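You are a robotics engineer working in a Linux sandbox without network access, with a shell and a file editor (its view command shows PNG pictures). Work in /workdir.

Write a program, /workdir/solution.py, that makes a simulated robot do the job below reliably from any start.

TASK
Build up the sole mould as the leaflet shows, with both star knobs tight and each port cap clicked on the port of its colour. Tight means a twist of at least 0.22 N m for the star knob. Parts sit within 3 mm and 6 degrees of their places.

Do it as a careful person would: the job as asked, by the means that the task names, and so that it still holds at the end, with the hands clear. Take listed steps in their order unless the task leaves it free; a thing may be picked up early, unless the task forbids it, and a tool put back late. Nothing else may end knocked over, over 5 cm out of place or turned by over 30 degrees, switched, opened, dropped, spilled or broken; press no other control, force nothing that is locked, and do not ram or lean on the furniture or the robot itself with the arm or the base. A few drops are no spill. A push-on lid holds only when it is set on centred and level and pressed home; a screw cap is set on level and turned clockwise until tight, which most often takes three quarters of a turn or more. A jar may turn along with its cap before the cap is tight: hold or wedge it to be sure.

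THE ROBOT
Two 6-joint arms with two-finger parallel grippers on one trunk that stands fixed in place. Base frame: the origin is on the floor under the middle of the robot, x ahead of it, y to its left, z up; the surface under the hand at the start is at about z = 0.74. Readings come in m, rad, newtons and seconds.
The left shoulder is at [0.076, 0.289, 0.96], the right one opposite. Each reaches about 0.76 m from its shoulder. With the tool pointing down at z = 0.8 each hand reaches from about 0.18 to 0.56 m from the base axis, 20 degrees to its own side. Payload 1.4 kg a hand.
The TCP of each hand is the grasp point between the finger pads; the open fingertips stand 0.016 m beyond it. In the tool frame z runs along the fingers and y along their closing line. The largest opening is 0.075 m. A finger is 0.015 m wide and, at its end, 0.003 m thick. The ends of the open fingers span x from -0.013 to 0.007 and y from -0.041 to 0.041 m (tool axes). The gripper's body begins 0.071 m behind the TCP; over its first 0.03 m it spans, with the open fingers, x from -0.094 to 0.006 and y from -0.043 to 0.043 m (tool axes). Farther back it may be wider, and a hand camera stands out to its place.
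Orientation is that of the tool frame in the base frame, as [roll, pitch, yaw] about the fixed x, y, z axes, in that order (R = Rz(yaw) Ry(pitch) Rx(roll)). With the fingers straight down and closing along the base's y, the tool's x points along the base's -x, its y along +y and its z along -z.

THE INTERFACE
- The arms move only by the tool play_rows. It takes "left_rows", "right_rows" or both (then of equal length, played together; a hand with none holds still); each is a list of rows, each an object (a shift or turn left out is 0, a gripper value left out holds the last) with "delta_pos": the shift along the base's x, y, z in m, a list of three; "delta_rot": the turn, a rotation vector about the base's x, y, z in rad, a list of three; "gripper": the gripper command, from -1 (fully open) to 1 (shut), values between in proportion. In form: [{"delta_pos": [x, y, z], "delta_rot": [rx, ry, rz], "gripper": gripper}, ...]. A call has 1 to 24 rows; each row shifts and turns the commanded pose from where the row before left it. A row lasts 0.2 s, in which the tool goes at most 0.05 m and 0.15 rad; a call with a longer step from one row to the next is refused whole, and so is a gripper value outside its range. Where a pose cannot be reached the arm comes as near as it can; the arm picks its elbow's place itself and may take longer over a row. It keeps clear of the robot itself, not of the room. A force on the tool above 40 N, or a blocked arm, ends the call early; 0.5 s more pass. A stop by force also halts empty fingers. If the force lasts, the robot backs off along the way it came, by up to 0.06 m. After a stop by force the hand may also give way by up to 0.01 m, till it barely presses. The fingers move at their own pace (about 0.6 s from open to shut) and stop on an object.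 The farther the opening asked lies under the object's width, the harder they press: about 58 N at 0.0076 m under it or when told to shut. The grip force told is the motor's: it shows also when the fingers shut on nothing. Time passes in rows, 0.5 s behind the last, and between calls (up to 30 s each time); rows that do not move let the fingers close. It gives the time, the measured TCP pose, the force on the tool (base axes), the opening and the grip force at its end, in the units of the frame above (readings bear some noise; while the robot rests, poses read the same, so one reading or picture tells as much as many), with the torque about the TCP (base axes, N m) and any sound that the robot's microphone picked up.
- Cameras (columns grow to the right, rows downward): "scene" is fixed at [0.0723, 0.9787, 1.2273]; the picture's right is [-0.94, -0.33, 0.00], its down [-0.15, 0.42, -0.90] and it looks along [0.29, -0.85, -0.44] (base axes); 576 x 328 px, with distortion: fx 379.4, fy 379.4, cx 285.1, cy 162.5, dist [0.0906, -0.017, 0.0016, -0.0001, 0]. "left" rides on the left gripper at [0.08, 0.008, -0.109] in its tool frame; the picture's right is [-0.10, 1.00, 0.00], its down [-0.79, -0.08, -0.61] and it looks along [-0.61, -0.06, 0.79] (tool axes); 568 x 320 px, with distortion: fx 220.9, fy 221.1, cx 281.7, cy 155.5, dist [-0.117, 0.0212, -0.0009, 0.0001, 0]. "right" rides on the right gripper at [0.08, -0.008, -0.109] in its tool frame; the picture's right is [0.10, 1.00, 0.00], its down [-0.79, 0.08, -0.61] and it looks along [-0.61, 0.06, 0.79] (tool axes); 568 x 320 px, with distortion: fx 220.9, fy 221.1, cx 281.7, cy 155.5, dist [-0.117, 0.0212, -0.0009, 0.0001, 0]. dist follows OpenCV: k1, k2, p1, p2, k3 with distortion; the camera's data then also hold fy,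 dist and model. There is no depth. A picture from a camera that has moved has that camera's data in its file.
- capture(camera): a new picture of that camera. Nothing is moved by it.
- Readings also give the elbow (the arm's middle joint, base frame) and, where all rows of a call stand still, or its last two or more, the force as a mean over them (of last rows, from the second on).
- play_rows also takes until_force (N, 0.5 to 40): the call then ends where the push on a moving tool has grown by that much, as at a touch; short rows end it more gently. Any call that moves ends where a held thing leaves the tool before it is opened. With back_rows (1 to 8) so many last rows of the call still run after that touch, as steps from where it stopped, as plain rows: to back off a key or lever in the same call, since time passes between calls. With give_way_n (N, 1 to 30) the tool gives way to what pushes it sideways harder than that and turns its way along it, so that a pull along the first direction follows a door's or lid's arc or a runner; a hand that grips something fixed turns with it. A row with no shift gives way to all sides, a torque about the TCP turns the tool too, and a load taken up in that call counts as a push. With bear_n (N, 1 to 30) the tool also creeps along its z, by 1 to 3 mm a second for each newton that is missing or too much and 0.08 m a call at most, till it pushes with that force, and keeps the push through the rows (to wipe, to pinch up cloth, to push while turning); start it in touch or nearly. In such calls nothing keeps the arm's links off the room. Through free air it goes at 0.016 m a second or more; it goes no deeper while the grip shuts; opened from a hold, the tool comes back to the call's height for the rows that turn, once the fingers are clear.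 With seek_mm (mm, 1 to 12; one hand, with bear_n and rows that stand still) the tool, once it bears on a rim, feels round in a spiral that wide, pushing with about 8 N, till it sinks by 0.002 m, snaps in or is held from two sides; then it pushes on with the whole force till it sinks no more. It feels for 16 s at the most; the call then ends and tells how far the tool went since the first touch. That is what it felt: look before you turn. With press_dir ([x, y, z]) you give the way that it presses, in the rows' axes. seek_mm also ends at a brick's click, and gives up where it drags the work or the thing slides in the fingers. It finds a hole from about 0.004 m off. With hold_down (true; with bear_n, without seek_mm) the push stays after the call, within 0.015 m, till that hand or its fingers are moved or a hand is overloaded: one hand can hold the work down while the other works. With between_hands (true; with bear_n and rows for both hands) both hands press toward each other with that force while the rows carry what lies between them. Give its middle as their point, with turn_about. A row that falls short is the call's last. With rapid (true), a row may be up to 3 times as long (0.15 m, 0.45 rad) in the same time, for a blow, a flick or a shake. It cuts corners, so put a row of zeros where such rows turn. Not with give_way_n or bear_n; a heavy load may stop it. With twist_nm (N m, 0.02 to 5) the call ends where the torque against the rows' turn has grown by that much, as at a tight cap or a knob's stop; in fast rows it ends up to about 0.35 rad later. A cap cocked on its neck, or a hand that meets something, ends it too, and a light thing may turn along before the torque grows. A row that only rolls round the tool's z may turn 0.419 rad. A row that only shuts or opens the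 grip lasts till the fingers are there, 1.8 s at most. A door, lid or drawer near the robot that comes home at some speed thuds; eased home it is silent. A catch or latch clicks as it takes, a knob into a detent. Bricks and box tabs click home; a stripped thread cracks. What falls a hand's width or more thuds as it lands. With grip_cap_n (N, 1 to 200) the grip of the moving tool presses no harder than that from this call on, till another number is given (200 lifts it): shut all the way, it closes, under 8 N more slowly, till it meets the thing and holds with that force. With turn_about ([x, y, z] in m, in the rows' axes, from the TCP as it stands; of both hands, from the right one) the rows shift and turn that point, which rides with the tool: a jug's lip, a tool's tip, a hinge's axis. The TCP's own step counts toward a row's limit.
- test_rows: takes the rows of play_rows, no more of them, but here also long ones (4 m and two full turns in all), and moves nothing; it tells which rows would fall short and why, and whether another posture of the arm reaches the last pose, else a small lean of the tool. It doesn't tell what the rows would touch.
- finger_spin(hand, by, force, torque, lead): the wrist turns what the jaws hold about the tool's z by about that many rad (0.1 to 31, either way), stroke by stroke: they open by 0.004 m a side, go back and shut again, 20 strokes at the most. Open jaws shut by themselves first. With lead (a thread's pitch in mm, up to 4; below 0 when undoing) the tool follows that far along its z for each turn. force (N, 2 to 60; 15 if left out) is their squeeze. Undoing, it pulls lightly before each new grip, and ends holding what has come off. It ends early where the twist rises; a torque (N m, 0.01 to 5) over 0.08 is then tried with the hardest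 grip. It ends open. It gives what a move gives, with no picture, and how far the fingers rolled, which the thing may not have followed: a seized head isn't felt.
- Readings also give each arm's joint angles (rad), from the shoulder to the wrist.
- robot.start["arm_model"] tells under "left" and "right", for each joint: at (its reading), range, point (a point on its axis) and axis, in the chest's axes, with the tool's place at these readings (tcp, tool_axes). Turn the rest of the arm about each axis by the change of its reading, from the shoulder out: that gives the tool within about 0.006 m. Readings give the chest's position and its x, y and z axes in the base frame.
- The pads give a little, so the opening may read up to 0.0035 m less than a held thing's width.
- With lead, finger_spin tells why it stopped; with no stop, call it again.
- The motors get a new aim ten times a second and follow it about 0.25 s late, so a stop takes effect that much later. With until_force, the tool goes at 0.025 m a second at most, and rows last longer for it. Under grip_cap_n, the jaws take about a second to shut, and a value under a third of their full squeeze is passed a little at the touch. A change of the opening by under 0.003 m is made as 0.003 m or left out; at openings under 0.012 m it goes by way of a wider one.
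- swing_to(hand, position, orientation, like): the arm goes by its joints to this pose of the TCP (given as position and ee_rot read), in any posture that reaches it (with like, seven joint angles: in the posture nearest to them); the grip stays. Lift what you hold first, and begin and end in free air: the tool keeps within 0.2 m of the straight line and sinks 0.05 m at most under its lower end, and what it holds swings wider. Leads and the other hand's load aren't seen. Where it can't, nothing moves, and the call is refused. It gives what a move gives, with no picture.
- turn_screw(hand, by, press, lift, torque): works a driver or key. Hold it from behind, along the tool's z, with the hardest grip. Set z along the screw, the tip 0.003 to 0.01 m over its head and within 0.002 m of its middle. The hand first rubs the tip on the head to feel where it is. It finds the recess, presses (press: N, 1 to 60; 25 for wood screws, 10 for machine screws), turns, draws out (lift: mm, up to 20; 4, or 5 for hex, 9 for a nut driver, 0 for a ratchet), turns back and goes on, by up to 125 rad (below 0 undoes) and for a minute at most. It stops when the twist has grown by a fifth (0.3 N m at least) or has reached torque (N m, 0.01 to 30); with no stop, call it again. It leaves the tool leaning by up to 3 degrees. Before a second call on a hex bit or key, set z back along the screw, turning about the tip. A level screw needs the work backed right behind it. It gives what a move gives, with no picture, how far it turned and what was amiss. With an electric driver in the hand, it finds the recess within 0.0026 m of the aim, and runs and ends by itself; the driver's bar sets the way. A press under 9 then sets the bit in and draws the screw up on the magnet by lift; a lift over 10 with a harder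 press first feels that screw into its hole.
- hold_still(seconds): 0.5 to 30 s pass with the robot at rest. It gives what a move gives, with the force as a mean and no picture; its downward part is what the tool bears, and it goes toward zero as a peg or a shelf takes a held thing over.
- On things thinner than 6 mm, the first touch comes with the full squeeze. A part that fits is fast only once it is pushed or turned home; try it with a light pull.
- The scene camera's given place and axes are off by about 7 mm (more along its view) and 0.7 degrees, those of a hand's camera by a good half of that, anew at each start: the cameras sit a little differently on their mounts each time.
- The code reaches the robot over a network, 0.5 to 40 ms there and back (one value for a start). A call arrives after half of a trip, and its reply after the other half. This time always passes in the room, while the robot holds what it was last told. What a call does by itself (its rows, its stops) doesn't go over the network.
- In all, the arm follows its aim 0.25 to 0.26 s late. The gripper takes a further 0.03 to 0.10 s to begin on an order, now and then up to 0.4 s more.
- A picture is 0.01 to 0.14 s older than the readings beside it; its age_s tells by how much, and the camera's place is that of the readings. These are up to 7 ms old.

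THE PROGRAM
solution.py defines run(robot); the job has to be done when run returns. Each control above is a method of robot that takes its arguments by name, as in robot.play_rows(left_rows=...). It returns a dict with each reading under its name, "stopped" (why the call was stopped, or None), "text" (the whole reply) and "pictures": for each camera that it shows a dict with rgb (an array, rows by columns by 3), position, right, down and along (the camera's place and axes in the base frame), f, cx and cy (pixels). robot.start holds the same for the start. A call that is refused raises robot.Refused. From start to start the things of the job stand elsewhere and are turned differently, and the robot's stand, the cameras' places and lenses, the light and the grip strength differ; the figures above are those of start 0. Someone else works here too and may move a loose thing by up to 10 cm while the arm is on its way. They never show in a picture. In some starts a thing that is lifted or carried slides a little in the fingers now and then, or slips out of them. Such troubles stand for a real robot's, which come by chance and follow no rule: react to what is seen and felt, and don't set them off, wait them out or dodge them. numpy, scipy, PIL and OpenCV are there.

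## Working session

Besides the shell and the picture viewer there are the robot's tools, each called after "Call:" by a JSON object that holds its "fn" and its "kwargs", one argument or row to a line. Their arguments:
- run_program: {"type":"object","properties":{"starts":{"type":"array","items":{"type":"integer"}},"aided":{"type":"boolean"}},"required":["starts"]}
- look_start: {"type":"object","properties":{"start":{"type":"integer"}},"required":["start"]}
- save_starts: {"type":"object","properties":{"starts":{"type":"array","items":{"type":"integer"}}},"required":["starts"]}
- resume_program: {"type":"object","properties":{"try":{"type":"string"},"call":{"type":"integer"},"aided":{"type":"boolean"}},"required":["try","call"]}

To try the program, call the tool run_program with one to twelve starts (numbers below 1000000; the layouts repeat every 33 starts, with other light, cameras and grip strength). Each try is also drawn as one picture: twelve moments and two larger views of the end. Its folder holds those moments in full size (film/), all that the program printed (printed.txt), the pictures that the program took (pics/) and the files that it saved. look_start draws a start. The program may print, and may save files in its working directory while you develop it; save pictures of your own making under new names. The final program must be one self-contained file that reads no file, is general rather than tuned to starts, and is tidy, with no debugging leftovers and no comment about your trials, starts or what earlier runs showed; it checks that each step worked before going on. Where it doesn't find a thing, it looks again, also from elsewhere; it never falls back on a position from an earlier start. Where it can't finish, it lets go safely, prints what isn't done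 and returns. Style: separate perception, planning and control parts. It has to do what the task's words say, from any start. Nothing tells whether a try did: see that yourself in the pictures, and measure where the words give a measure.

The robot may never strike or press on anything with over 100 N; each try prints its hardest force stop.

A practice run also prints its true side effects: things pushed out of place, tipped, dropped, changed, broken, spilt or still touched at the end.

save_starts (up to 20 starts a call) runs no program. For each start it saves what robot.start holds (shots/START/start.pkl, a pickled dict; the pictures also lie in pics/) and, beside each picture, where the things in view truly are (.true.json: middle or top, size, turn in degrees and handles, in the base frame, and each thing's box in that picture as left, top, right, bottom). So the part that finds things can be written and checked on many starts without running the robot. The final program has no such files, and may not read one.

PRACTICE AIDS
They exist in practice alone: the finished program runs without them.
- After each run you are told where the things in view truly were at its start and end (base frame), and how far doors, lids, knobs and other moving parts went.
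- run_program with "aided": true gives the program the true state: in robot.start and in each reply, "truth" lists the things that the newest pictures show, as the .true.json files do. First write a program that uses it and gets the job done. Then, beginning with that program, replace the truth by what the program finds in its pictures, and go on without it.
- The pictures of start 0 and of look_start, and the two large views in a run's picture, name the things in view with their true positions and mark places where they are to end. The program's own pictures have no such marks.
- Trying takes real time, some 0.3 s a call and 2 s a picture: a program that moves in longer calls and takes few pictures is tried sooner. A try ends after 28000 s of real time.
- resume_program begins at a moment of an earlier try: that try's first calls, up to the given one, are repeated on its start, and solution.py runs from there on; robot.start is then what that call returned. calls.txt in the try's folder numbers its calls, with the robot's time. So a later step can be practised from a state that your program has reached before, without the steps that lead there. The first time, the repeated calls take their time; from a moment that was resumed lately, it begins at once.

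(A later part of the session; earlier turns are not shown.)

```bash
cd /workdir && ls && wc -l src/*.py devrun.py && cat build.sh && cat src/a_geometry.py src/b_robot.py src/c_mould.py
```

```text
__pycache__
b0.pkl
b1_1.pkl
b1_2.2.pkl
base_rect.png
build.sh
cal_008_start15.pkl
cal_008_start18.pkl
cal_008_start5.pkl
dev.py
devrun.py
ef.py
geo.py
hs.py
hs1.pkl
kin.py
kv.py
lg.sh
m1.py
m10.py
m11.py
m12.py
m13.py
m14.py
m15.py
m16.py
m2.py
m3.py
m4.py
m5.py
m6.py
m7.py
m8.py
m9.py
mont.py
pics
plt.py
rt.py
runs
shots
sol.py
solution.py
src
src_old1
start0
sub.py
t1.py
t2.py
t3.py
t4.py
t5.py
u1.py
u2.py
u3.py
u4.py
up.py
v
w1.py
w2.py
w3.py
w4.py
w5.py
w6.py
w7.py
w8.py
w9.py
x1.py
   159 src/a_geometry.py
   178 src/b_robot.py
   218 src/c_mould.py
   340 src/d_vision.py
   519 src/e_scene.py
   304 src/f_planning.py
   178 src/g_control.py
   453 src/h_job.py
    66 devrun.py
  2415 total
#!/bin/bash
cd /workdir; cat src/*.py > sol.py
"""Builds up the sole mould with two arms and their hand cameras.

The file has five parts: geometry, models (robot and mould), perception, planning and control,
followed by the job itself. Lengths are metres unless multiplied by MM; poses are 4x4 matrices.
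"""
import copy
import functools
import itertools
from collections import namedtuple

import cv2
import numpy as np
from scipy.interpolate import CubicSpline
from scipy.spatial import ConvexHull
from scipy.spatial.transform import Rotation

MM = 1e-3
DEG = np.pi / 180
HANDS = ('left', 'right')
TABLE = 0.74


class Trouble(Exception):
    """A step did not work out."""


# ======================================================================================
# Geometry
# ======================================================================================

def pose(rotation=np.eye(3), position=(0, 0, 0)):
    T = np.eye(4)
    T[:3, :3], T[:3, 3] = rotation, position
    return T


def shift(x=0., y=0., z=0.):
    return pose(position=(x, y, z))


def turn(axis, angle):
    """Rotation about the x (0), y (1) or z (2) axis."""
    T, i, j = np.eye(4), (axis + 1) % 3, (axis + 2) % 3
    T[i, i] = T[j, j] = np.cos(angle)
    T[j, i], T[i, j] = np.sin(angle), -np.sin(angle)
    return T


def flat(x, y, z, yaw):
    return shift(x, y, z) @ turn(2, yaw)


def yaw_of(T):
    return np.arctan2(T[1, 0], T[0, 0])


def lean_of(T):
    """Angle between a frame's z axis and the vertical."""
    return np.arccos(np.clip(T[2, 2], -1, 1))


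def inv(T):
    return pose(T[:3, :3].T, -T[:3, :3].T @ T[:3, 3])


def apply(T, points):
    return np.asarray(points, float) @ T[:3, :3].T + T[:3, 3]


def from_twist(v):
    return pose(cv2.Rodrigues(np.array(v[3:], float))[0], v[:3])


def to_twist(T):
    return np.r_[T[:3, 3], Rotation.from_matrix(T[:3, :3]).as_rotvec()]


def adjoint(T):
    """Carries a twist (shift, turn) from frame T into T's parent frame."""
    R, (x, y, z) = T[:3, :3], T[:3, 3]
    A = np.zeros((6, 6))
    A[:3, :3] = A[3:, 3:] = R
    A[:3, 3:] = np.array([[0, -z, y], [z, 0, -x], [-y, x, 0]]) @ R
    return A


def difference(goal, T):
    """Shift and rotation vector, both in the parent's axes, that take T to goal."""
    return np.r_[goal[:3, 3] - T[:3, 3], to_twist(goal @ inv(T))[3:]]


def displaced(T, step):
    """The inverse of difference()."""
    return pose(from_twist(step)[:3, :3] @ T[:3, :3], T[:3, 3] + step[:3])


def spread(mm, degrees):
    """Covariance of a twist from standard deviations, one or three of each kind."""
    return np.diag(np.r_[np.ones(3) * mm * MM, np.ones(3) * degrees * DEG] ** 2)


def unit(v):
    return v / (np.linalg.norm(v, axis=-1, keepdims=True) + 1e-12)


def norm(v):
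    return np.linalg.norm(v, axis=-1)


def circle(x, y, radius, n=16):
    a = np.arange(n) * 2 * np.pi / n
    return np.c_[x + radius * np.cos(a), y + radius * np.sin(a)]


def box(x0, x1, y0, y1):
    return np.array([(x0, y0), (x1, y0), (x1, y1), (x0, y1)], float)


def along(points, step, closed=True):
    """Points about one step apart on a polyline, with their tangents."""
    points = np.asarray(points, float)
    ends = np.roll(points, -1, 0) if closed else points[1:]
    samples = [(a + (b - a) * (k + .5) / n, unit(b - a)) for a, b in zip(points, ends)
               for n in [max(1, round(norm(b - a) / step))] for k in range(n)]
    return np.array([s[0] for s in samples]), np.array([s[1] for s in samples])


class Solids:
    """A union of convex solids, each given as planes n.x + d <= 0."""

    def __init__(self, pieces):
        self.pieces = list(pieces)
        self.planes = np.vstack(self.pieces) if self.pieces else np.array([[0, 0, 1, 1e3]])
        self.firsts = np.cumsum([0] + [len(p) for p in self.pieces[:-1]])

    def __add__(self, other):
        return Solids(self.pieces + other.pieces)

    def placed(self, T, grown=0.):
        return Solids(p @ inv(T) - (0, 0, 0, grown) for p in self.pieces)

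    def distance(self, points):
        """A lower bound of each point's distance; negative inside."""
        heights = points @ self.planes[:, :3].T + self.planes[:, 3]
        return np.maximum.reduceat(heights, self.firsts, axis=-1).min(-1)

    def hide(self, points, eye):
        """Whether the straight way from each point to the eye passes through a solid."""
        here = points @ self.planes[:, :3].T + self.planes[:, 3]
        rate = self.planes @ np.r_[eye, 1] - here + 1e-12
        crossing = -here / rate
        enters = np.maximum.reduceat(np.where(rate < 0, crossing, 0), self.firsts, axis=1)
        leaves = np.minimum.reduceat(np.where(rate > 0, crossing, 1), self.firsts, axis=1)
        return (np.maximum(enters, 0) < np.minimum(leaves, 1)).any(1)


def hull(points):
    """The planes of the convex hull of some points."""
    return np.unique(ConvexHull(points).equations.round(7), axis=0)


# ======================================================================================
# Models
# ======================================================================================

class Shape:
    """A rigid body: solids for clearance and occlusion, edges for fitting. Built in mm."""

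    def __init__(self):
        self.solids = Solids([])
        self.corners = []
        self.edges = np.zeros((0, 13))      # point, tangent, both face normals, crease shows
        self.barrels = []                   # x, y, radius, bottom, top of round sides

    def solid(self, corners):
        self.corners.append(np.array(corners) * MM)
        self.solids += Solids([hull(self.corners[-1])])
        return self

    def edge(self, points, tangents, one, other, crease):
        n = len(points)
        faces = [np.broadcast_to(f, (n, 3)) for f in (one, other)]
        self.edges = np.vstack([self.edges, np.c_[points * MM, tangents, *faces, np.full(n, crease)]])
        return self

    def rim(self, outline, z, step, up=1, crease=True, closed=True):
        """The edge of a level face; the outline runs anticlockwise round the material."""
        points, tangents = along(np.c_[outline, np.full(len(outline), z)], step, closed)
        return self.edge(points, tangents, (0, 0, up), np.cross(tangents, (0, 0, 1)), crease)

    def hole(self, x, y, radius, z, up=1):
        return self.rim(circle(x, y, radius * 1.035, 12)[::-1], z, 99, up)

    def block(self, outline, bottom, top):
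        return self.solid([(*p, z) for p in outline for z in (bottom, top)])

    def prism(self, outline, bottom, top, step, crease=True):
        self.rim(outline, top, step, 1, crease).rim(outline, bottom, step, -1, crease)
        return self.block(outline, bottom, top)

    def cylinder(self, radius, bottom, top, lower=(0, 0), upper=(0, 0), x=0, y=0):
        """A cylinder whose ends may be chamfered, each by a width and a height."""
        profile = [(0, bottom), (radius - lower[0], bottom), (radius, bottom + lower[1]),
                   (radius, top - upper[1]), (radius - upper[0], top), (0, top)]
        profile = np.array(list(dict.fromkeys(profile)), float)
        normals, ring = unit(np.diff(profile, axis=0))[:, ::-1] * (1, -1), circle(0, 0, 1, 8 + 2 * int(radius))
        for (r, z), *faces in zip(profile[1:-1], normals, normals[1:]):
            self.edge(np.c_[r * ring + (x, y), z + 0 * ring[:, 0]], np.c_[ring[:, ::-1] * (-1, 1), 0 * ring[:, 0]],
                      *(np.c_[out * ring, up + 0 * ring[:, 0]] for out, up in faces), False)
        self.barrels.append(np.array([x, y, radius, bottom + lower[1], top - upper[1]]) * MM)
        return self.solid([(*p, z) for r, z in profile[1:-1] for p in circle(x, y, r, 10)])

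    def outline(self, eye):
        """Points and tangents of the edges that an eye, given in the body's frame, can see."""
        e = self.edges
        one, other = (((eye - e[:, :3]) * e[:, k:k + 3]).sum(1) > 0 for k in (6, 9))
        rows = [e[(one != other) | (one & other & (e[:, 12] > 0)), :6]]
        for x, y, radius, bottom, top in self.barrels:
            away = eye[:2] - (x, y)
            if norm(away) > 1.5 * radius:
                n = max(1, int((top - bottom) / (3 * MM)))
                for side in (-1, 1):
                    a = np.arctan2(away[1], away[0]) + side * np.arccos(radius / norm(away))
                    rows.append([(x + radius * np.cos(a), y + radius * np.sin(a),
                                  bottom + (top - bottom) * (k + .5) / n, 0, 0, 1) for k in range(n)])
        rows = np.vstack(rows)
        rows = rows[~self.solids.placed(np.eye(4), -0.5 * MM).hide(rows[:, :3], eye)]
        return rows[:, :3], rows[:, 3:]


# Sections of a finger in the tool frame: z, back x, front x, thickness (mm).
FINGER = np.array([(15.7, -4.4, 6.5, 2.8), (8.2, -11.4, 6.9, 4.2), (0, -18.4, 7, 5.5), (-10, -27, 7, 7.6),
                   (-20, -37, 7.3, 10.7), (-32, -49, 7.3, 15.9), (-45, -63, 7, 21.7), (-57, -97, 7, 24.4),
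                   (-71, -97, 7, 24.4)])
PALM = box(-94, 8, -50, 50), -105, -66
OPEN = 75 * MM


def gripper_shape(width):
    """Fingers and palm at an opening, with the finger edges that the hand's camera sees."""
    shape, half = Shape(), width / MM / 2
    for side in (-1, 1):
        for a, b in ((0, 3), (3, 6), (6, 7), (7, 8)):
            shape.solid([(x, side * (half + t), z) for z, back, front, thick in FINGER[[a, b]]
                         for x in (back, front) for t in (0, thick)])
        outer = [(6.9, 3.1, 14), (6.8, 4.6, 6), (7.2, 5.8, -2), (6.5, 7.6, -10), (7.4, 10.7, -20),
                 (7.3, 15.9, -32), (7, 21.7, -45)]
        inner = [(2.7, 0, 15.8), (-4.4, 0, 15.7), (-11.4, 0, 8.2), (-18.4, 0, -.1), (-24.1, 0, -11.4)]
        for line in (outer, inner, [(6.8, .6, 15.4), (6.9, 2.5, 15.4)]):
            points = (np.array(line) + (0, half, 0)) * (1, side, 1)
            shape.edge(*along(points, 3, False), (1, 0, 0), (1, 0, 0), True)
    return shape.block(*PALM)


@functools.lru_cache(32)
def gripper_skin(width):
    """Points on the fingers, the palm, the wrist and the camera, dense enough to test clearance with."""
    points, body = [], box(-97, 10, -46, 46)
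    for z in (15.7, 12, 8, 4, 0, -5, -10, -16, -23, -30, -37, -45, -51, -57, -68):
        back, front, thick = (np.interp(-z, -FINGER[:, 0], FINGER[:, k]) for k in (1, 2, 3))
        corners = [(back, 0), (front, 0), (front, thick), (back, thick * (1 if z < -50 else .6))]
        section = np.vstack([corners, along(corners, 14)[0]]) + (0, width / MM / 2)
        points += [(x, side * y, z) for x, y in section for side in (-1, 1)]
    points += [(x, y, -66) for x in np.linspace(-98, 10, 10) for y in np.linspace(-45, 45, 9)]
    points += [(*p, z) for p in np.vstack([body, along(body, 16)[0]]) for z in (-85, -105)]
    points += [(*p, z) for p in circle(-44, 0, 40, 14) for z in (-130, -160, -190)]
    points += [(x, y, z) for x, z in ((72, -112), (80, -106), (89, -100), (97, -109), (105, -120), (86, -136), (50, -116),
                                      (30, -116)) for y in (-22, -11, 0, 11, 22)]
    return np.array(points) * MM


class Linkage:
    """The nominal kinematics of one arm, in six joint angles."""
    AXES = (2, 1, 1, 1, 0, 2)
    LINKS = [shift(), shift(.02), shift(z=.264), shift(-.06, 0, .245), shift(z=.0741), shift()]
    TOOL = shift(.0444, 0, .1662)
    MASSES = ((1, (0, 0, .13), 1.2), (2, (-.05, 0, .13), 1.), (3, (0, 0, .04), .45),
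              (4, (0, 0, .02), .4), (5, (0, 0, .07), .7))
    LOW = np.array([-1.9, -1.1, .5, -1.5, -1.3, -2.02])
    HIGH = np.array([1.9, 2., 2.85, 1.5, 1.3, 2.02])
    EASE = np.array([.3, .3, .45, .1, .3, .15])

    def __init__(self, hand, chest):
        self.origin = np.array(chest) + (.06, .3 if hand == 'left' else -.3, 0)

    def frames(self, q):
        """The frame of every joint, then that of the tool."""
        frames = [shift(*self.origin)]
        for link, axis, angle in zip(self.LINKS, self.AXES, q):
            frames.append(frames[-1] @ link @ turn(axis, angle))
        return frames[1:] + [frames[-1] @ self.TOOL]

    def twists(self, frames):
        """What each joint's turning does, as columns in the base frame."""
        axes = np.array([F[:3, a] for F, a in zip(frames, self.AXES)])
        return np.c_[np.cross([F[:3, 3] for F in frames[:6]], axes), axes].T

    def gravity(self, q, load):
        """The joint torques that the arm's weight and a load at the TCP cause."""
        frames = self.frames(q)
        twists, torque = self.twists(frames), np.zeros(6)
        for k, centre, mass in self.MASSES + ((6, (0, 0, 0), load),):
            x, y, _ = apply(frames[k], centre)
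            torque[:k + 1] += np.array([0, 0, -1, -y, x, 0]) @ twists[:, :k + 1] * 9.81 * mass
        return torque

    def angles(self, T):
        """Joint angles for one tool pose or a stack of them, limits aside; NaN out of reach."""
        R = T[..., :3, :3]
        x, y, z = np.moveaxis(T[..., :3, 3] - R @ self.TOOL[:3, 3] - self.origin, -1, 0)
        q0 = np.arctan2(y, x)
        radial = np.cos(q0)[..., None] * R[..., 0, :] + np.sin(q0)[..., None] * R[..., 1, :]
        across = np.cos(q0)[..., None] * R[..., 1, :] - np.sin(q0)[..., None] * R[..., 0, :]
        pitch = np.arctan2(radial[..., 2], R[..., 2, 2]) % (2 * np.pi)
        upper, fore, wrist = self.LINKS[2][2, 3], self.LINKS[3][:3, 3], self.LINKS[4][2, 3]
        out = np.hypot(x, y) - self.LINKS[1][0, 3] - wrist * np.sin(pitch)
        up = z - wrist * np.cos(pitch)
        c = (out ** 2 + up ** 2 - upper ** 2 - fore @ fore) / (2 * upper * norm(fore))
        bend = np.arccos(np.where(abs(c) <= 1, c, np.nan))
        q1 = np.arctan2(out, up) - np.arctan2(norm(fore) * np.sin(bend), upper + norm(fore) * c)
        q2 = bend - np.arctan2(fore[0], fore[2])
        return np.stack([q0, q1, q2, pitch - q1 - q2, -np.arcsin(np.clip(across[..., 2], -1, 1)),
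                         np.arctan2(across[..., 0], across[..., 1])], -1)

    def strain(self, q):
        """A cost for postures near a joint's limit or near full stretch; infinite beyond."""
        room = np.minimum(q - self.LOW, self.HIGH - q)
        cost = (np.maximum(1 - room / self.EASE, 0) ** 2).sum(-1)
        return np.where((room > 0).all(-1), cost, np.inf)


def tool_pose(position, yaw=0., tilt=0., roll=0.):
    """Fingers down, the camera towards the robot at yaw 0; tilt points them away from the camera."""
    return flat(*position, yaw) @ turn(1, np.pi - tilt) @ turn(0, roll)


PLATFORM = Shape().block(box(-150, 170, -460, 460), 800, 872).block(box(-150, 115, -365, 365), 872, 1060)


BASE_HEIGHT, BOARD_HEIGHT = 22, 8
SOLE = np.array([(26.9, 28.8), (15.2, 27.4), (3.5, 25.7), (-8.2, 23.9), (-20, 22.9), (-31.8, 22.7), (-43.6, 22.3),
                 (-55.4, 21.1), (-66.3, 16.8), (-73.6, 7.8), (-74.8, -3.9), (-69.5, -14.2), (-59.4, -20.2),
                 (-47.8, -22.2), (-36, -22.9), (-24.2, -23.7), (-12.4, -24.7), (-.7, -26), (11.1, -27.6),
                 (22.8, -28.6), (34.6, -28.2), (46.3, -26.1), (57.3, -21.8), (66.7, -14.8), (73.3, -5),
                 (75.5, 6.5), (71.3, 17.3), (61.8, 24.1), (50.5, 27.4), (38.7, 28.8)])
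PIN_HOLES = [(x, y) for x in (-80, 80) for y in (-42, 42)]
STUDS = [(-113, 0), (113, 0)]
PORTS = {'red': (-118, -56), 'blue': (118, -56)}
DOWELS = [(-62, 0), (-40, 0), (-18, 0), (12, 0), (34, 3), (60, 3)]
RACK_PINS, RACK_SPRUE, RACK_HEIGHT = [(115, y) for y in (100, 58, 16, -26)], (115, -85), 14


def smooth(outline, n):
    spline = CubicSpline(np.arange(len(outline) + 1), np.vstack([outline, outline[:1]]), bc_type='periodic')
    return spline(np.arange(n) * len(outline) / n)


def base_shape():
    """The mould base; its origin is the middle of its top, x runs from heel to toe."""
    shape = Shape().prism(box(-135, 135, -75, 75), -20, 0, 6, crease=False).rim(smooth(SOLE, 90), .3, 99)
    for x, y in PIN_HOLES:
        shape.hole(x, y, 5.33, 0)
    for x, y in PORTS.values():
        shape.rim(circle(x, y, 13.72), .45, 99).block(circle(x, y, 4.8, 8), 0, 14)
    for x, y in STUDS:
        shape.block(circle(x, y, 4.3, 8), 0, 48)
    for x, y in DOWELS:
        shape.block(circle(x, y, 3.3, 6), 0, 9)
    return shape


def board_shape(depth, width):
    return Shape().prism(box(-depth / 2, depth / 2, -width / 2, width / 2), -BOARD_HEIGHT, 0, 8, crease=False)


def sole_outline(grown):
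    points = smooth(SOLE, 400)
    return points + grown * unit(np.roll(points, -1, 0) - np.roll(points, 1, 0))[:, ::-1] * (1, -1)


def sole_side(side):
    """One long side of the inserts' outline, from heel to toe."""
    points = sole_outline(-.2)
    points = np.roll(points, -points[:, 0].argmin(), 0)
    tip = points[:, 0].argmax()
    return points[:tip + 1] if side < 0 else np.vstack([points[tip:], points[:1]])[::-1]


def resampled(line, step):
    lengths = np.r_[0, np.cumsum(norm(np.diff(line, axis=0)))]
    at = np.linspace(0, lengths[-1], max(2, round(lengths[-1] / step) + 1))
    return np.c_[np.interp(at, lengths, line[:, 0]), np.interp(at, lengths, line[:, 1])]


def insert_shape(x0, x1, holes):
    """The piece of the sole between two cuts, centred between them."""
    sides = [sole_side(side) for side in (-1, 1)]
    sides = [np.c_[x, np.interp(x, *s.T)] for s in sides for x in [np.linspace(max(x0, s[0, 0]), min(x1, s[-1, 0]), 300)]]
    middle = np.array([(x0 + x1) / 2, 0])
    fine, coarse = (np.vstack([resampled(sides[0], step), resampled(sides[1], step)[::-1]]) - middle for step in (3, 14))
    fine = fine[norm(fine - np.roll(fine, 1, 0)) > .1]
    shape = Shape().rim(fine, 12, 3).rim(fine, 0, 3, -1).block(coarse, 0, 12)
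    for x, y, radius in holes:
        shape.hole(x - middle[0], y, radius, 12).hole(x - middle[0], y, radius, 0, -1)
    return shape


def ring_shape(side):
    """The side ring on the base's -y or +y side; its origin lies midway between its holes."""
    points = sole_outline(.9)
    points = np.roll(points, -np.argmax(points[:, 1] * side < 0), 0)
    curve = resampled(points[points[:, 1] * side > .25], 4)[::-1]
    outline = np.vstack([curve, np.array([(95, .25), (95, 55), (-95, 55), (-95, .25)]) * side]) - (0, 42 * side)
    shape = Shape().rim(outline, 24, 4).rim(outline, 0, 8, -1)
    steps = np.vstack([(-95 * side, .25 * side), resampled(curve, 16), (95 * side, .25 * side)]) - (0, 42 * side)
    for a, b in zip(steps, steps[1:]):
        shape.block([a, b, (b[0], 13 * side), (a[0], 13 * side)], 0, 24)
    for x in (-80, 80):
        shape.hole(x, 0, 5.5, 24)
    return shape


def plate_shape():
    """The core plate; its origin is the middle of the face that rests on the rings."""
    half = np.array([(95, -55), (95, -15), (127, -15), (127, 15), (95, 15), (95, 55)])
    shape = Shape().rim(np.vstack([half, -half]), 8, 6).rim(np.vstack([half, -half]), 0, 12, -1)
    shape.block(box(-95, 95, -55, 55), 0, 8).block(box(-127, 127, -15, 15), 0, 8).block(SOLE[::3] * .9, -8, 0)
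    for x, y, radius in [(*p, 5.5) for p in PIN_HOLES] + [(*p, 4.6) for p in STUDS] + [(50, 0, 6.3)]:
        shape.hole(x, y, radius, 8)
    shape.prism(box(-39.5, 21, -7.7, 7.7), 21.2, 35, 3, crease=False)
    return shape.block(box(-39, -29, -5, 5), 8, 21).block(box(9, 19, -5, 5), 8, 21)


def knob_shape():
    shape, arc = Shape().cylinder(9, 0, 11, (.5, .5)), np.linspace(-75, 75, 6) * DEG
    centres = circle(0, 0, 10, 5)
    outline = np.array([c + 8.15 * np.array([np.cos(k * 72 * DEG + a), np.sin(k * 72 * DEG + a)])
                        for k, c in enumerate(centres) for a in arc])
    shape.rim(outline, 24.4, 99, 1, False).rim(outline, 11.6, 99, -1, False)
    for centre in centres:
        shape.barrels.append(np.r_[centre, 8, 11.6, 24.4] * MM)
        shape.block(circle(*centre, 8, 8), 11, 25)
    return shape.block(centres, 11, 25).hole(0, 0, 4, 0, -1)


def leaflet_shape():
    """The leaflet on its stand, as steps; its origin is the middle of its lower edge."""
    shape = Shape()
    for k in range(15):
        shape.block(box(10 * k - 4, 170, -216, 216), 0, 20 * k + 22)
    return shape


class Kind:
    """What the parts of one kind have in common.

    symmetry: how many turns about its z axis look alike (0: round). rests: the pitches, in degrees,
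    at which it can lie on a level surface. grips: across which faces it is held, as middle, axis of the
    closing line, and width. leeway: how far it may lean when it is let go and still right itself.
    props: how high above the surface it may lie. ends: the heights of the end with a spot in its middle and of
    the plain end, and a radius outside that spot. painted: which of its solids have the paint.
    """

    def __init__(self, shape, paint, symmetry, rests, grips, mass=0., leeway=0, props=(0,), ends=None, slotted=False,
                 painted=slice(None), bore=0):
        self.shape, self.paint, self.symmetry, self.mass = shape, paint, symmetry, mass
        self.leeway, self.props, self.ends, self.slotted = leeway * DEG, np.array(props) * MM, ends, slotted
        self.rests, self.bore = np.array(rests) * DEG, bore * MM
        lines = {'x': turn(2, np.pi / 2), 'y': np.eye(4), 'z': turn(0, np.pi / 2)}
        self.grips = [(shift(*np.array(middle) * MM) @ lines[axis], width * MM) for middle, axis, width in grips]
        self.corners = np.vstack(shape.corners)
        self.middle = (self.corners.min(0) + self.corners.max(0)) / 2
        self.radius = norm(self.corners - self.middle).max()
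        self.body = np.vstack([.7 * corners + .3 * corners.mean(0) for corners in shape.corners[painted]])

    def accepts(self, find, margin=0.):
        return find.paint > .4 and find.share > (.78 if self.paint == 'metal' else .48) + margin

    def resting(self, x, y, level, yaw, pitch):
        """Its pose when it lies with its middle over a point."""
        R = turn(2, yaw) @ turn(1, -pitch)
        middle = apply(R, self.middle)
        return shift(x - middle[0], y - middle[1], level - apply(R, self.corners)[:, 2].min()) @ R

    def yaws(self, pitch, step):
        """The turns about the vertical that look different at that pitch."""
        repeats = self.symmetry if abs(np.sin(pitch)) < .1 else 1
        return np.arange(0, 2 * np.pi / repeats - 1e-6, step) if repeats else [0.]


def round_grips(width, heights, length=None):
    """Grips across a round part at some heights, and from end to end."""
    return [((0, 0, z), 'y', width) for z in heights] + ([((0, 0, length / 2), 'z', length)] if length else [])


def cap_kind(colour):
    shape = Shape().cylinder(8.85, 0, 23.2, upper=(.6, .6)).hole(0, 0, 4.85, 0, -1)
    return Kind(shape, colour, 0, (0, 90, 180), round_grips(17.7, (13, 17), 23.2), leeway=18, ends=(0, 23.2, 6.8))


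KINDS = {
    'heel': Kind(insert_shape(-76.5, -28.5, [(-62, 0, 3.4), (-40, 0, 3.4)]), 'metal', 1, (0,),
                 [((9, 0, 7), 'y', 44.5), ((.7, -1, 7), 'x', 46.5)], slotted=True),
    'waist': Kind(insert_shape(-27.5, 21.5, [(-18, 0, 3.4), (-3, 0, 7.35), (12, 0, 3.4)]), 'metal', 1, (0,),
                  [((0, -.3, 7), 'y', 52), ((0, 0, 7), 'x', 49)], slotted=True, bore=24),
    'toe': Kind(insert_shape(22.5, 76.5, [(34, 3, 3.4), (60, 3, 3.4)]), 'metal', 1, (0,),
                [((-13, .4, 7), 'y', 57), ((-.6, 4, 7), 'x', 52.8)], slotted=True),
    'vent': Kind(Shape().cylinder(6.95, 0, 13.2, (1, 1), (.5, .5)).rim(circle(0, 0, 3.6, 10), 13.2, 99), 'brass', 0, (0, 90, 180),
                 round_grips(13.8, (4, 7, 10), 13.2), leeway=22, ends=(13.2, 0, 5.2)),
    'pin': Kind(Shape().cylinder(5, 0, 58, (1.3, 2), (1.5, 3)), 'steel', 0, (0, 90), round_grips(10, (34, 44), 58)),
    'outer ring': Kind(ring_shape(-1), 'metal', 1, (0,), [((0, 1.7, 19), 'y', 29.5)], mass=.45),
    'inner ring': Kind(ring_shape(1), 'metal', 1, (0,), [((0, -2, 19), 'y', 30)], mass=.45),
    'plate': Kind(plate_shape(), 'metal', 1, (0,), [((0, 0, 28), 'y', 15.6), ((-9.2, 0, 28), 'x', 60.5)],
                  mass=.6, painted=slice(2), props=(5, 0)),
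    'sprue': Kind(Shape().cylinder(5.9, 0, 8, (1.8, 1.8)).cylinder(12, 8, 22).hole(0, 0, 7, 22), 'brass', 0, (0, 90, 180),
                  round_grips(24, (12, 15)) + [((4, 0, 11), 'z', 22)], leeway=8, bore=16),
    'collar': Kind(Shape().cylinder(11.9, 0, 8).hole(0, 0, 4.65, 8).hole(0, 0, 4.65, 0, -1), 'slate', 0, (0, 90),
                   round_grips(24, (5, 6)) + [((8, 0, 4), 'z', 8)], leeway=30, bore=14),
    'knob': Kind(knob_shape(), 'black', 5, (0, 58, 90, 180), [((.95, 0, 18), 'x', 34.1), ((2, 0, 18), 'y', 35), ((3, 0, 12.5), 'z', 25)],
                 leeway=12, painted=slice(1, None)),
    'red cap': cap_kind('red'),
    'blue cap': cap_kind('blue'),
}
LEAFLET = leaflet_shape()
LANDMARKS = {
    'base': base_shape(),
    'parts board': board_shape(300, 260).block(box(99.5, 131.5, -120, 120), 0, RACK_HEIGHT),
    'plates board': board_shape(310, 270),
}

# The leaflet's steps: the kind of part and its seat on the base, then heights above that seat: where the part
# first touches, below which it is past all rims, and where it is let go.
class Step(namedtuple('Step', 'kind seat entry engaged release')):
    @property
    def fastened(self):
        return self.kind == 'knob' or self.kind.endswith('cap')

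    @property
    def play(self):
        return self.entry + 2.5 * MM if self.kind == 'knob' else 3.5 * MM if self.fastened else 2.2 * MM


STEPS = [Step(kind, shift(*np.array(seat) * MM), *np.array(heights) * MM) for kind, seat, heights in [
    ('heel', (-52.5, 0, 0), (9, 6, 0)),
    ('waist', (-3, 0, 0), (12, 6, 0)),
    ('toe', (49.5, 0, 0), (12, 6, 0)),
    ('vent', (-3, 0, 0), (12, 9, 6.5)),
    *[('pin', (*hole, -16), (16, 12, 0)) for hole in PIN_HOLES],
    ('outer ring', (0, -42, 0), (42, 37, 0)),
    ('inner ring', (0, 42, 0), (42, 37, 0)),
    ('plate', (0, 0, 24), (24, 14, 0)),
    ('sprue', (50, 0, 24), (8, 5, 0)),
    *[('collar', (*stud, 32), (16, 13, 0)) for stud in STUDS],
    *[('knob', (*stud, 40), (8, 5, 0)) for stud in STUDS],
    *[(colour + ' cap', (*port, 0), (14, 11, 0)) for colour, port in PORTS.items()]]]
```

```bash
cd /workdir && cat src/d_vision.py
```

```text
# ======================================================================================
# Perception
# ======================================================================================

class View:
    """One picture of a hand camera, with the arm's readings at that moment."""
    LIGHT = np.linspace(0, 1, 256, dtype=np.float32) ** 2.2

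    def __init__(self, picture, hand, reading, width, load=0.):
        self.rgb = np.ascontiguousarray(picture['rgb'][..., :3])
        self.focal = np.array([picture['f'], picture['fy']])
        self.centre = np.array([picture['cx'], picture['cy']])
        self.lens = np.array(picture['dist'], float)
        self.size = np.array(self.rgb.shape[1::-1])
        self.hand, self.reading, self.width, self.load = hand, reading, width, load
        self.tool = self.camera = None      # calibrated poses
        self.blockers = Solids([])
        self.white = None                   # the table's colour
        self.base = None                    # the base's pose as this picture alone shows it

    def pixels(self, points):
        """Where points given in the camera's frame appear."""
        x, y = np.moveaxis(np.clip(points[..., :2] / np.maximum(points[..., 2:], MM), -2, 2), -1, 0)
        k1, k2, p1, p2, k3 = self.lens
        r2 = x * x + y * y
        gain = 1 + r2 * (k1 + r2 * (k2 + r2 * k3))
        return np.stack([x * gain + 2 * p1 * x * y + p2 * (r2 + 2 * x * x),
                         y * gain + p1 * (r2 + 2 * y * y) + 2 * p2 * x * y], -1) * self.focal + self.centre

    def project(self, points):
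        return self.pixels(apply(inv(self.camera), points))

    def rays(self, pixels):
        """The viewing directions of pixels, in the base frame."""
        K = np.array([[self.focal[0], 0, self.centre[0]], [0, self.focal[1], self.centre[1]], [0, 0, 1]])
        xy = cv2.undistortPointsIter(np.array(pixels, float).reshape(-1, 1, 2), K, self.lens, None, None,
                                     (3, 30, 1e-7)).reshape(-1, 2)
        return np.c_[xy, np.ones(len(xy))] @ self.camera[:3, :3].T

    def on_plane(self, pixels, z):
        rays, eye = self.rays(pixels), self.camera[:3, 3]
        return eye + rays * (z - eye[2]) / np.minimum(rays[:, 2:], -1e-3)

    def inside(self, pixels, border=3):
        return ((pixels > border) & (pixels < self.size - 1 - border)).all(-1)

    def shows(self, points, surroundings=Solids([])):
        seen = apply(inv(self.camera), points)
        shown = self.inside(self.pixels(seen)) & (seen[:, 2] > np.maximum(.03, .4 * norm(seen)))
        shown[shown] = ~surroundings.hide(points[shown], self.camera[:3, 3])
        return shown

    def crop(self, pixels, border):
        """The part of the picture round some pixels, and its corner."""
        x, y, width, height = cv2.boundingRect(np.float32(pixels.reshape(-1, 2)))
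        low = np.clip((x - border, y - border), 0, self.size - 8).astype(int)
        high = np.clip((x + width + border, y + height + border), low + 8, self.size).astype(int)
        return self.rgb[low[1]:high[1], low[0]:high[0]], low

    def colours(self, pixels):
        """The colours at some pixels, relative to the table's."""
        return self.sample(self.rgb, pixels[None])[0] / self.white if len(pixels) else np.zeros((0, 3))

    def gripper_mask(self):
        mask = np.zeros(self.rgb.shape[:2], np.uint8)
        for corners in gripper_shape(self.width).corners:
            cv2.fillConvexPoly(mask, cv2.convexHull(self.project(apply(self.tool, corners)).astype(np.int32)), 1)
        return cv2.dilate(mask, np.ones((7, 7)))

    def look_at(self, points):
        """The colours at a grid of level points, and how well each is seen (0: not at all)."""
        pixels, away = self.project(points), self.camera[:3, 3] - points
        free = self.inside(pixels, 1) & (self.sample(self.gripper_mask(), pixels, cv2.INTER_NEAREST) == 0)
        free &= -away @ self.camera[:3, 2] > .4 * norm(away)
        return self.sample(self.rgb, pixels).astype(np.float32), free * away[..., 2] ** 3 / norm(away) ** 5

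    @staticmethod
    def sample(image, pixels, method=cv2.INTER_LINEAR):
        return cv2.remap(image, pixels.astype(np.float32), None, method, borderMode=cv2.BORDER_REPLICATE)


class Edges:
    """A shape's edges in one view, each paired with the best contrast step across it."""

    def __init__(self, view, shape, T, blockers):
        body = inv(view.camera) @ T
        points, tangents = shape.outline(inv(body)[:3, 3])
        keep = view.shows(apply(T, points), blockers)
        self.view, self.points, seen = view, points[keep], apply(body, points[keep])
        self.pixels = view.pixels(seen)
        slopes = np.stack([view.pixels(seen + e) - self.pixels for e in np.eye(3) * 1e-5], -1) / 1e-5
        ways = unit(np.einsum('nij,nj->ni', slopes, tangents[keep] @ body[:3, :3].T))
        self.normals = ways[:, ::-1] * (1, -1)
        self.gains = np.einsum('ni,nij->nj', self.normals, slopes) * seen[:, 2:]
        self.slopes = slopes @ body[:3, :3]
        self.offsets, self.strength = np.zeros((2, len(seen)))

    def agreement(self, twists, blur):
        """For each small displacement of the shape, how many of its edges meet like edges in the picture."""
        if not len(self.points):
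            return np.zeros(len(twists))
        thin = 1 + len(self.points) // 150
        slopes, points = self.slopes[::thin], self.points[::thin]
        slopes = np.dstack([slopes, np.cross(points[:, None], slopes)]).astype(np.float32)
        pixels = np.float32(self.pixels[::thin]) + np.tensordot(np.float32(twists), slopes, (1, 2))
        image, corner = self.view.crop(pixels, 3 * blur + 3)
        field = View.sample(edge_field(image, blur), pixels - np.float32(corner))
        return thin * np.tensordot(field, np.float32(doubled(self.normals[::thin])), 2)

    def pair(self, reach):
        """Looks for the contrast steps within so many pixels."""
        if not len(self.points):
            return self
        ways, steps = self.normals[:, ::-1] * (-1, 1), np.arange(-reach - 1.5, reach + 1.6, .5)
        lines = self.pixels[:, None] + steps[:, None] * self.normals[:, None]
        image, corner = self.view.crop(lines, 4)
        light = cv2.LUT(image, View.LIGHT)
        profile = sum(View.sample(light, lines - corner + k * ways[:, None], cv2.INTER_CUBIC) for k in (-1, 0, 1)) / 3
        slope, steps = norm(profile[:, 2:] - profile[:, :-2]), steps[1:-1]
        contrast = 75 * slope / np.sqrt(abs(profile[:, 1:-1].mean(2)) + .004)
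        peak = (slope[:, 1:-1] >= slope[:, 2:]) & (slope[:, 1:-1] >= slope[:, :-2])
        score = peak * contrast[:, 1:-1] * np.exp(-.5 * (steps[1:-1] / (.7 * reach)) ** 2)
        rows, best = np.arange(len(score)), score.argmax(1) + 1
        a, b, c = (slope[rows, best + k] for k in (-1, 0, 1))
        self.offsets = steps[best] + .25 * np.clip((a - c) / np.minimum(a - 2 * b + c, -1e-9), -1, 1)
        self.strength = contrast[rows, best] * peak[rows, best - 1]
        return self

    def misses(self, T):
        """How far each edge lies from its contrast step, in pixels, and how the pose changes that."""
        body = inv(self.view.camera) @ T
        seen = apply(body, self.points)
        pull = self.gains @ body[:3, :3] / seen[:, 2:]
        return (self.gains * seen).sum(1) / seen[:, 2] - self.offsets, np.c_[pull, np.cross(self.points, pull)]

    def equations(self, T, scale):
        miss, J = self.misses(T)
        weight = np.clip(self.strength / 4 - .5, 0, 1) / (1 + (miss / scale) ** 2) ** 2 / max(scale, .5) ** 2
        return J.T @ (weight[:, None] * J), J.T @ (weight * miss)

    def hits(self, T):
        return (abs(self.misses(T)[0]) < .6) & (self.strength > 4)


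def edge_field(image, blur):
    """Edge directions as doubled angles, of length near 1 wherever there is clear contrast."""
    image = cv2.GaussianBlur(image.astype(np.float32), (0, 0), .7)
    gx, gy = (cv2.Sobel(image, cv2.CV_32F, *order) / 8 for order in ((1, 0), (0, 1)))
    xx, yy, xy = (gx * gx).mean(2), (gy * gy).mean(2), (gx * gy).mean(2)
    field = np.dstack([xx - yy, 2 * xy]) / (xx + yy + 30)[..., None]
    return cv2.GaussianBlur(field, (0, 0), blur)


def doubled(normals):
    x, y = normals.T
    return np.c_[x * x - y * y, 2 * x * y]


def search_pose(views, shape, T, doubt, surroundings=Solids([]), blurs=(4, 3, 2, 1.5, 1), own_gripper=True):
    """Narrows a widely uncertain pose down by scoring random poses against the pictures' edges."""
    random = np.random.default_rng(0)
    for blur in blurs:
        twists = random.multivariate_normal(np.zeros(6), doubt, 3000 if blur == blurs[0] else 1000)
        twists[0] = 0
        score = sum(Edges(v, shape, T, v.blockers + surroundings if own_gripper else surroundings).agreement(twists, blur)
                    for v in views)
        best = twists[np.argsort(-score, kind='stable')[:12]]
        T, doubt = T @ from_twist(best[0]), (best - best[0]).T @ (best - best[0]) / 12 + doubt / 25
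    return T


class TopView:
    """A level plane as seen from straight above, in several views. Colours are relative to the table's."""

    def __init__(self, views, region, z, step):
        x0, x1, y0, y1 = region
        self.corner, self.step = np.array([x0, y0, z]), step
        self.points = np.dstack(np.meshgrid(np.arange(x0, x1, step), np.arange(y0, y1, step), z))
        looks = [(np.uint8(colour), np.float32(quality)) for colour, quality in (v.look_at(self.points) for v in views)]
        best = np.max([quality for _, quality in looks], 0)
        self.seen, self.layers = best > 0, []
        for view, (colour, quality) in zip(views, looks):
            weight = cv2.erode(quality * (quality > .25 * best), np.ones((3, 3)))
            x, y, width, height = cv2.boundingRect(np.uint8(weight > 0))
            if min(width, height) > 4:
                window = np.s_[y:y + height, x:x + width]
                self.layers.append((window, colour[window].copy(), np.float32(view.white), weight[window][..., None].copy()))

    def mean(self, measure, channels=1):
        """The mean over the views of something that is measured in a colour picture."""
        total, weights = np.zeros((*self.seen.shape, channels), np.float32), np.full((*self.seen.shape, 1), 1e-9, np.float32)
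        for window, colour, white, weight in self.layers:
            total[window] += weight * np.atleast_3d(measure(colour / white))
            weights[window] += weight
        return total / weights

    def match(self, channels, template, yaws):
        """Best score and its yaw at each place. template(yaw) gives points and their channel weights."""
        best, best_yaw = np.full(self.seen.shape, -np.inf), np.zeros(self.seen.shape)
        for yaw in yaws:
            points, weights = template(yaw)
            cells = np.round(points[:, :2] / self.step).astype(int)
            half = abs(cells).max(0)
            kernel = np.zeros((2 * half[1] + 1, 2 * half[0] + 1, weights.shape[1]), np.float32)
            np.add.at(kernel, tuple((cells + half).T[::-1]), weights)
            score = sum(cv2.filter2D(np.float32(channels[..., k]), -1, kernel[..., k], borderType=cv2.BORDER_CONSTANT)
                        for k in range(weights.shape[1]))
            best_yaw[score > best], best = yaw, np.maximum(best, score)
        return best, best_yaw

    def peaks(self, score, yaw, count, apart):
        """The best few matches as (score, pose)."""
        found, score = [], score.copy()
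        for _ in range(count):
            cell = np.unravel_index(score.argmax(), score.shape)
            found.append((score[cell], flat(*self.points[cell], yaw[cell])))
            score[norm(self.points - self.points[cell]) < apart] = -np.inf
        return found


Fit = namedtuple('Fit', 'pose information hits edges')
PICTURE_NOISE = spread(.3, .08)


def fit_pose(views, shape, T, doubt, surroundings=Solids([]), reaches=(4, 3, 2, 1.5), own_gripper=True):
    """Refines a shape's pose from its edges. With several views each camera may be a little off."""
    start, prior = T, np.linalg.inv(doubt)
    slack = [np.zeros(6) for _ in views]
    for reach in reaches:
        matches = [Edges(v, shape, T @ from_twist(s), v.blockers + surroundings if own_gripper else surroundings).pair(reach)
                   for v, s in zip(views, slack)]
        for _ in range(3):
            information, pull, parts = np.zeros((6, 6)), np.zeros(6), []
            for match, s in zip(matches, slack):
                H, b = match.equations(T @ from_twist(s), .3 * reach)
                A = adjoint(inv(T) @ match.view.tool)
                noise = A @ PICTURE_NOISE @ A.T * (len(views) > 1)
                damping = np.linalg.inv(np.eye(6) + H @ noise)
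                parts.append((noise, damping @ H, damping @ (b - H @ s)))
                information, pull = information + parts[-1][1], pull + parts[-1][2]
            step = -np.linalg.solve(information + prior, pull + prior @ to_twist(inv(start) @ T))
            slack = [-noise @ (b + H @ step) for noise, H, b in parts]
            T = T @ from_twist(step)
    hits = [m.hits(T @ from_twist(s)) for m, s in zip(matches, slack)]
    return Fit(T, information, sum(h.sum() for h in hits), sum(len(h) for h in hits))


class Calibration:
    """Where the arms and their cameras truly are, found from pictures of the landmarks.

    Per arm it estimates six joint offsets, the arm's mounting, the camera's mounting and the
    joints' sag per torque; per landmark its place on the table.
    """
    ARM_DOUBT = np.r_[[.05] * 6, [.012] * 3, [.025] * 3, [.004] * 3, [.008] * 3, 1e-5, .002, .003, .008, .008, 1e-5]
    MARK_DOUBT = np.array([.015, .015, .05])
    MARKS = ('base', 'parts board', 'plates board')

    def __init__(self, linkages, mounts):
        self.linkages, self.mounts = linkages, mounts
        self.doubt = np.r_[self.ARM_DOUBT, self.ARM_DOUBT, np.tile(self.MARK_DOUBT, len(self.MARKS))]
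        self.values = np.zeros(len(self.doubt))
        self.covariance = np.diag(self.doubt ** 2)
        self.prior = self.values, np.diag(self.doubt ** -2)
        self.marks, self.sightings = {}, []

    def columns(self, name):
        first = 24 * HANDS.index(name) if name in HANDS else 48 + 3 * self.MARKS.index(name)
        return slice(first, first + (24 if name in HANDS else 3))

    def mark(self, name):
        x, y, yaw = self.values[self.columns(name)]
        return self.marks[name] @ flat(x, y, 0, yaw)

    def mount(self, hand):
        """The camera's pose in the tool frame."""
        return self.mounts[hand] @ from_twist(self.values[self.columns(hand)][12:18])

    def stand(self, hand):
        origin = shift(*self.linkages[hand].origin)
        return origin @ from_twist(self.values[self.columns(hand)][6:12]) @ inv(origin)

    def true_frames(self, hand, q, torque):
        x, stand = self.values[self.columns(hand)], self.stand(hand)
        return [stand @ F for F in self.linkages[hand].frames(q + x[:6] + x[18:] * torque)]

    def tool(self, hand, q, load=0.):
        return self.true_frames(hand, q, self.linkages[hand].gravity(q, load))[-1]

    def angles(self, hand, T, load=None):
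        """The joint readings at which the tool truly has pose T. With no load given, the sag is left out."""
        linkage, x = self.linkages[hand], self.values[self.columns(hand)]
        q = linkage.angles(inv(self.stand(hand)) @ T) - x[:6]
        return q if load is None else q - x[18:] * linkage.gravity(q, load)

    def locate(self, view):
        view.tool = self.tool(view.hand, view.reading, view.load)
        view.camera = view.tool @ self.mount(view.hand)
        view.blockers = gripper_shape(view.width).solids.placed(view.tool, 1.5 * MM)

    def predict(self, hand, q, torque, name):
        """A landmark's pose in the camera frame, its slope by the estimates, and its noise."""
        J, own = np.zeros((6, len(self.values))), self.columns(hand)
        if name == 'fingers':
            J[:, own][:, 12:18] = -adjoint(self.mount(hand))
            return inv(self.mount(hand)), J, spread(.1, .05)
        linkage, frames, mark = self.linkages[hand], self.true_frames(hand, q, torque), self.mark(name)
        camera, joints = frames[-1] @ self.mount(hand), linkage.twists(frames)
        J[:, own] = -adjoint(inv(mark)) @ np.c_[joints, adjoint(shift(*linkage.origin)), adjoint(camera), joints * torque]
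        J[:, self.columns(name)] = np.eye(6)[:, [0, 1, 5]]
        A = adjoint(inv(mark) @ frames[-1])
        return inv(camera) @ mark, J, A @ PICTURE_NOISE @ A.T

    def doubt_of(self, view, name):
        """The covariance of a landmark's pose as this view should show it."""
        _, J, noise = self.predict(view.hand, view.reading, self.linkages[view.hand].gravity(view.reading, view.load), name)
        return J @ self.covariance @ J.T + noise

    def add(self, view, name, fit):
        torque = self.linkages[view.hand].gravity(view.reading, view.load)
        self.sightings.append((view.hand, view.reading, torque, name, inv(view.camera) @ fit.pose, fit.information))

    def solve(self, rounds=2, robust=True):
        for _ in range(rounds):
            H = self.prior[1]
            b = H @ (self.values - self.prior[0])
            for hand, q, torque, name, seen, information in self.sightings:
                expected, J, noise = self.predict(hand, q, torque, name)
                miss = to_twist(inv(seen) @ expected)
                W = np.linalg.solve(np.eye(6) + information @ noise, information)
                W = W / (1 + robust * (miss @ W @ miss) / 20)
                H, b = H + J.T @ W @ J, b + J.T @ W @ miss
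            self.covariance = np.linalg.inv(H)
            self.values = self.values - self.covariance @ b

    def carry_on(self, drift):
        """Folds all sightings into the prior, and lets the estimates drift by that share of their first doubt."""
        self.covariance = self.covariance + np.diag((drift * self.doubt) ** 2)
        self.prior, self.sightings = (self.values, np.linalg.inv(self.covariance)), []
```

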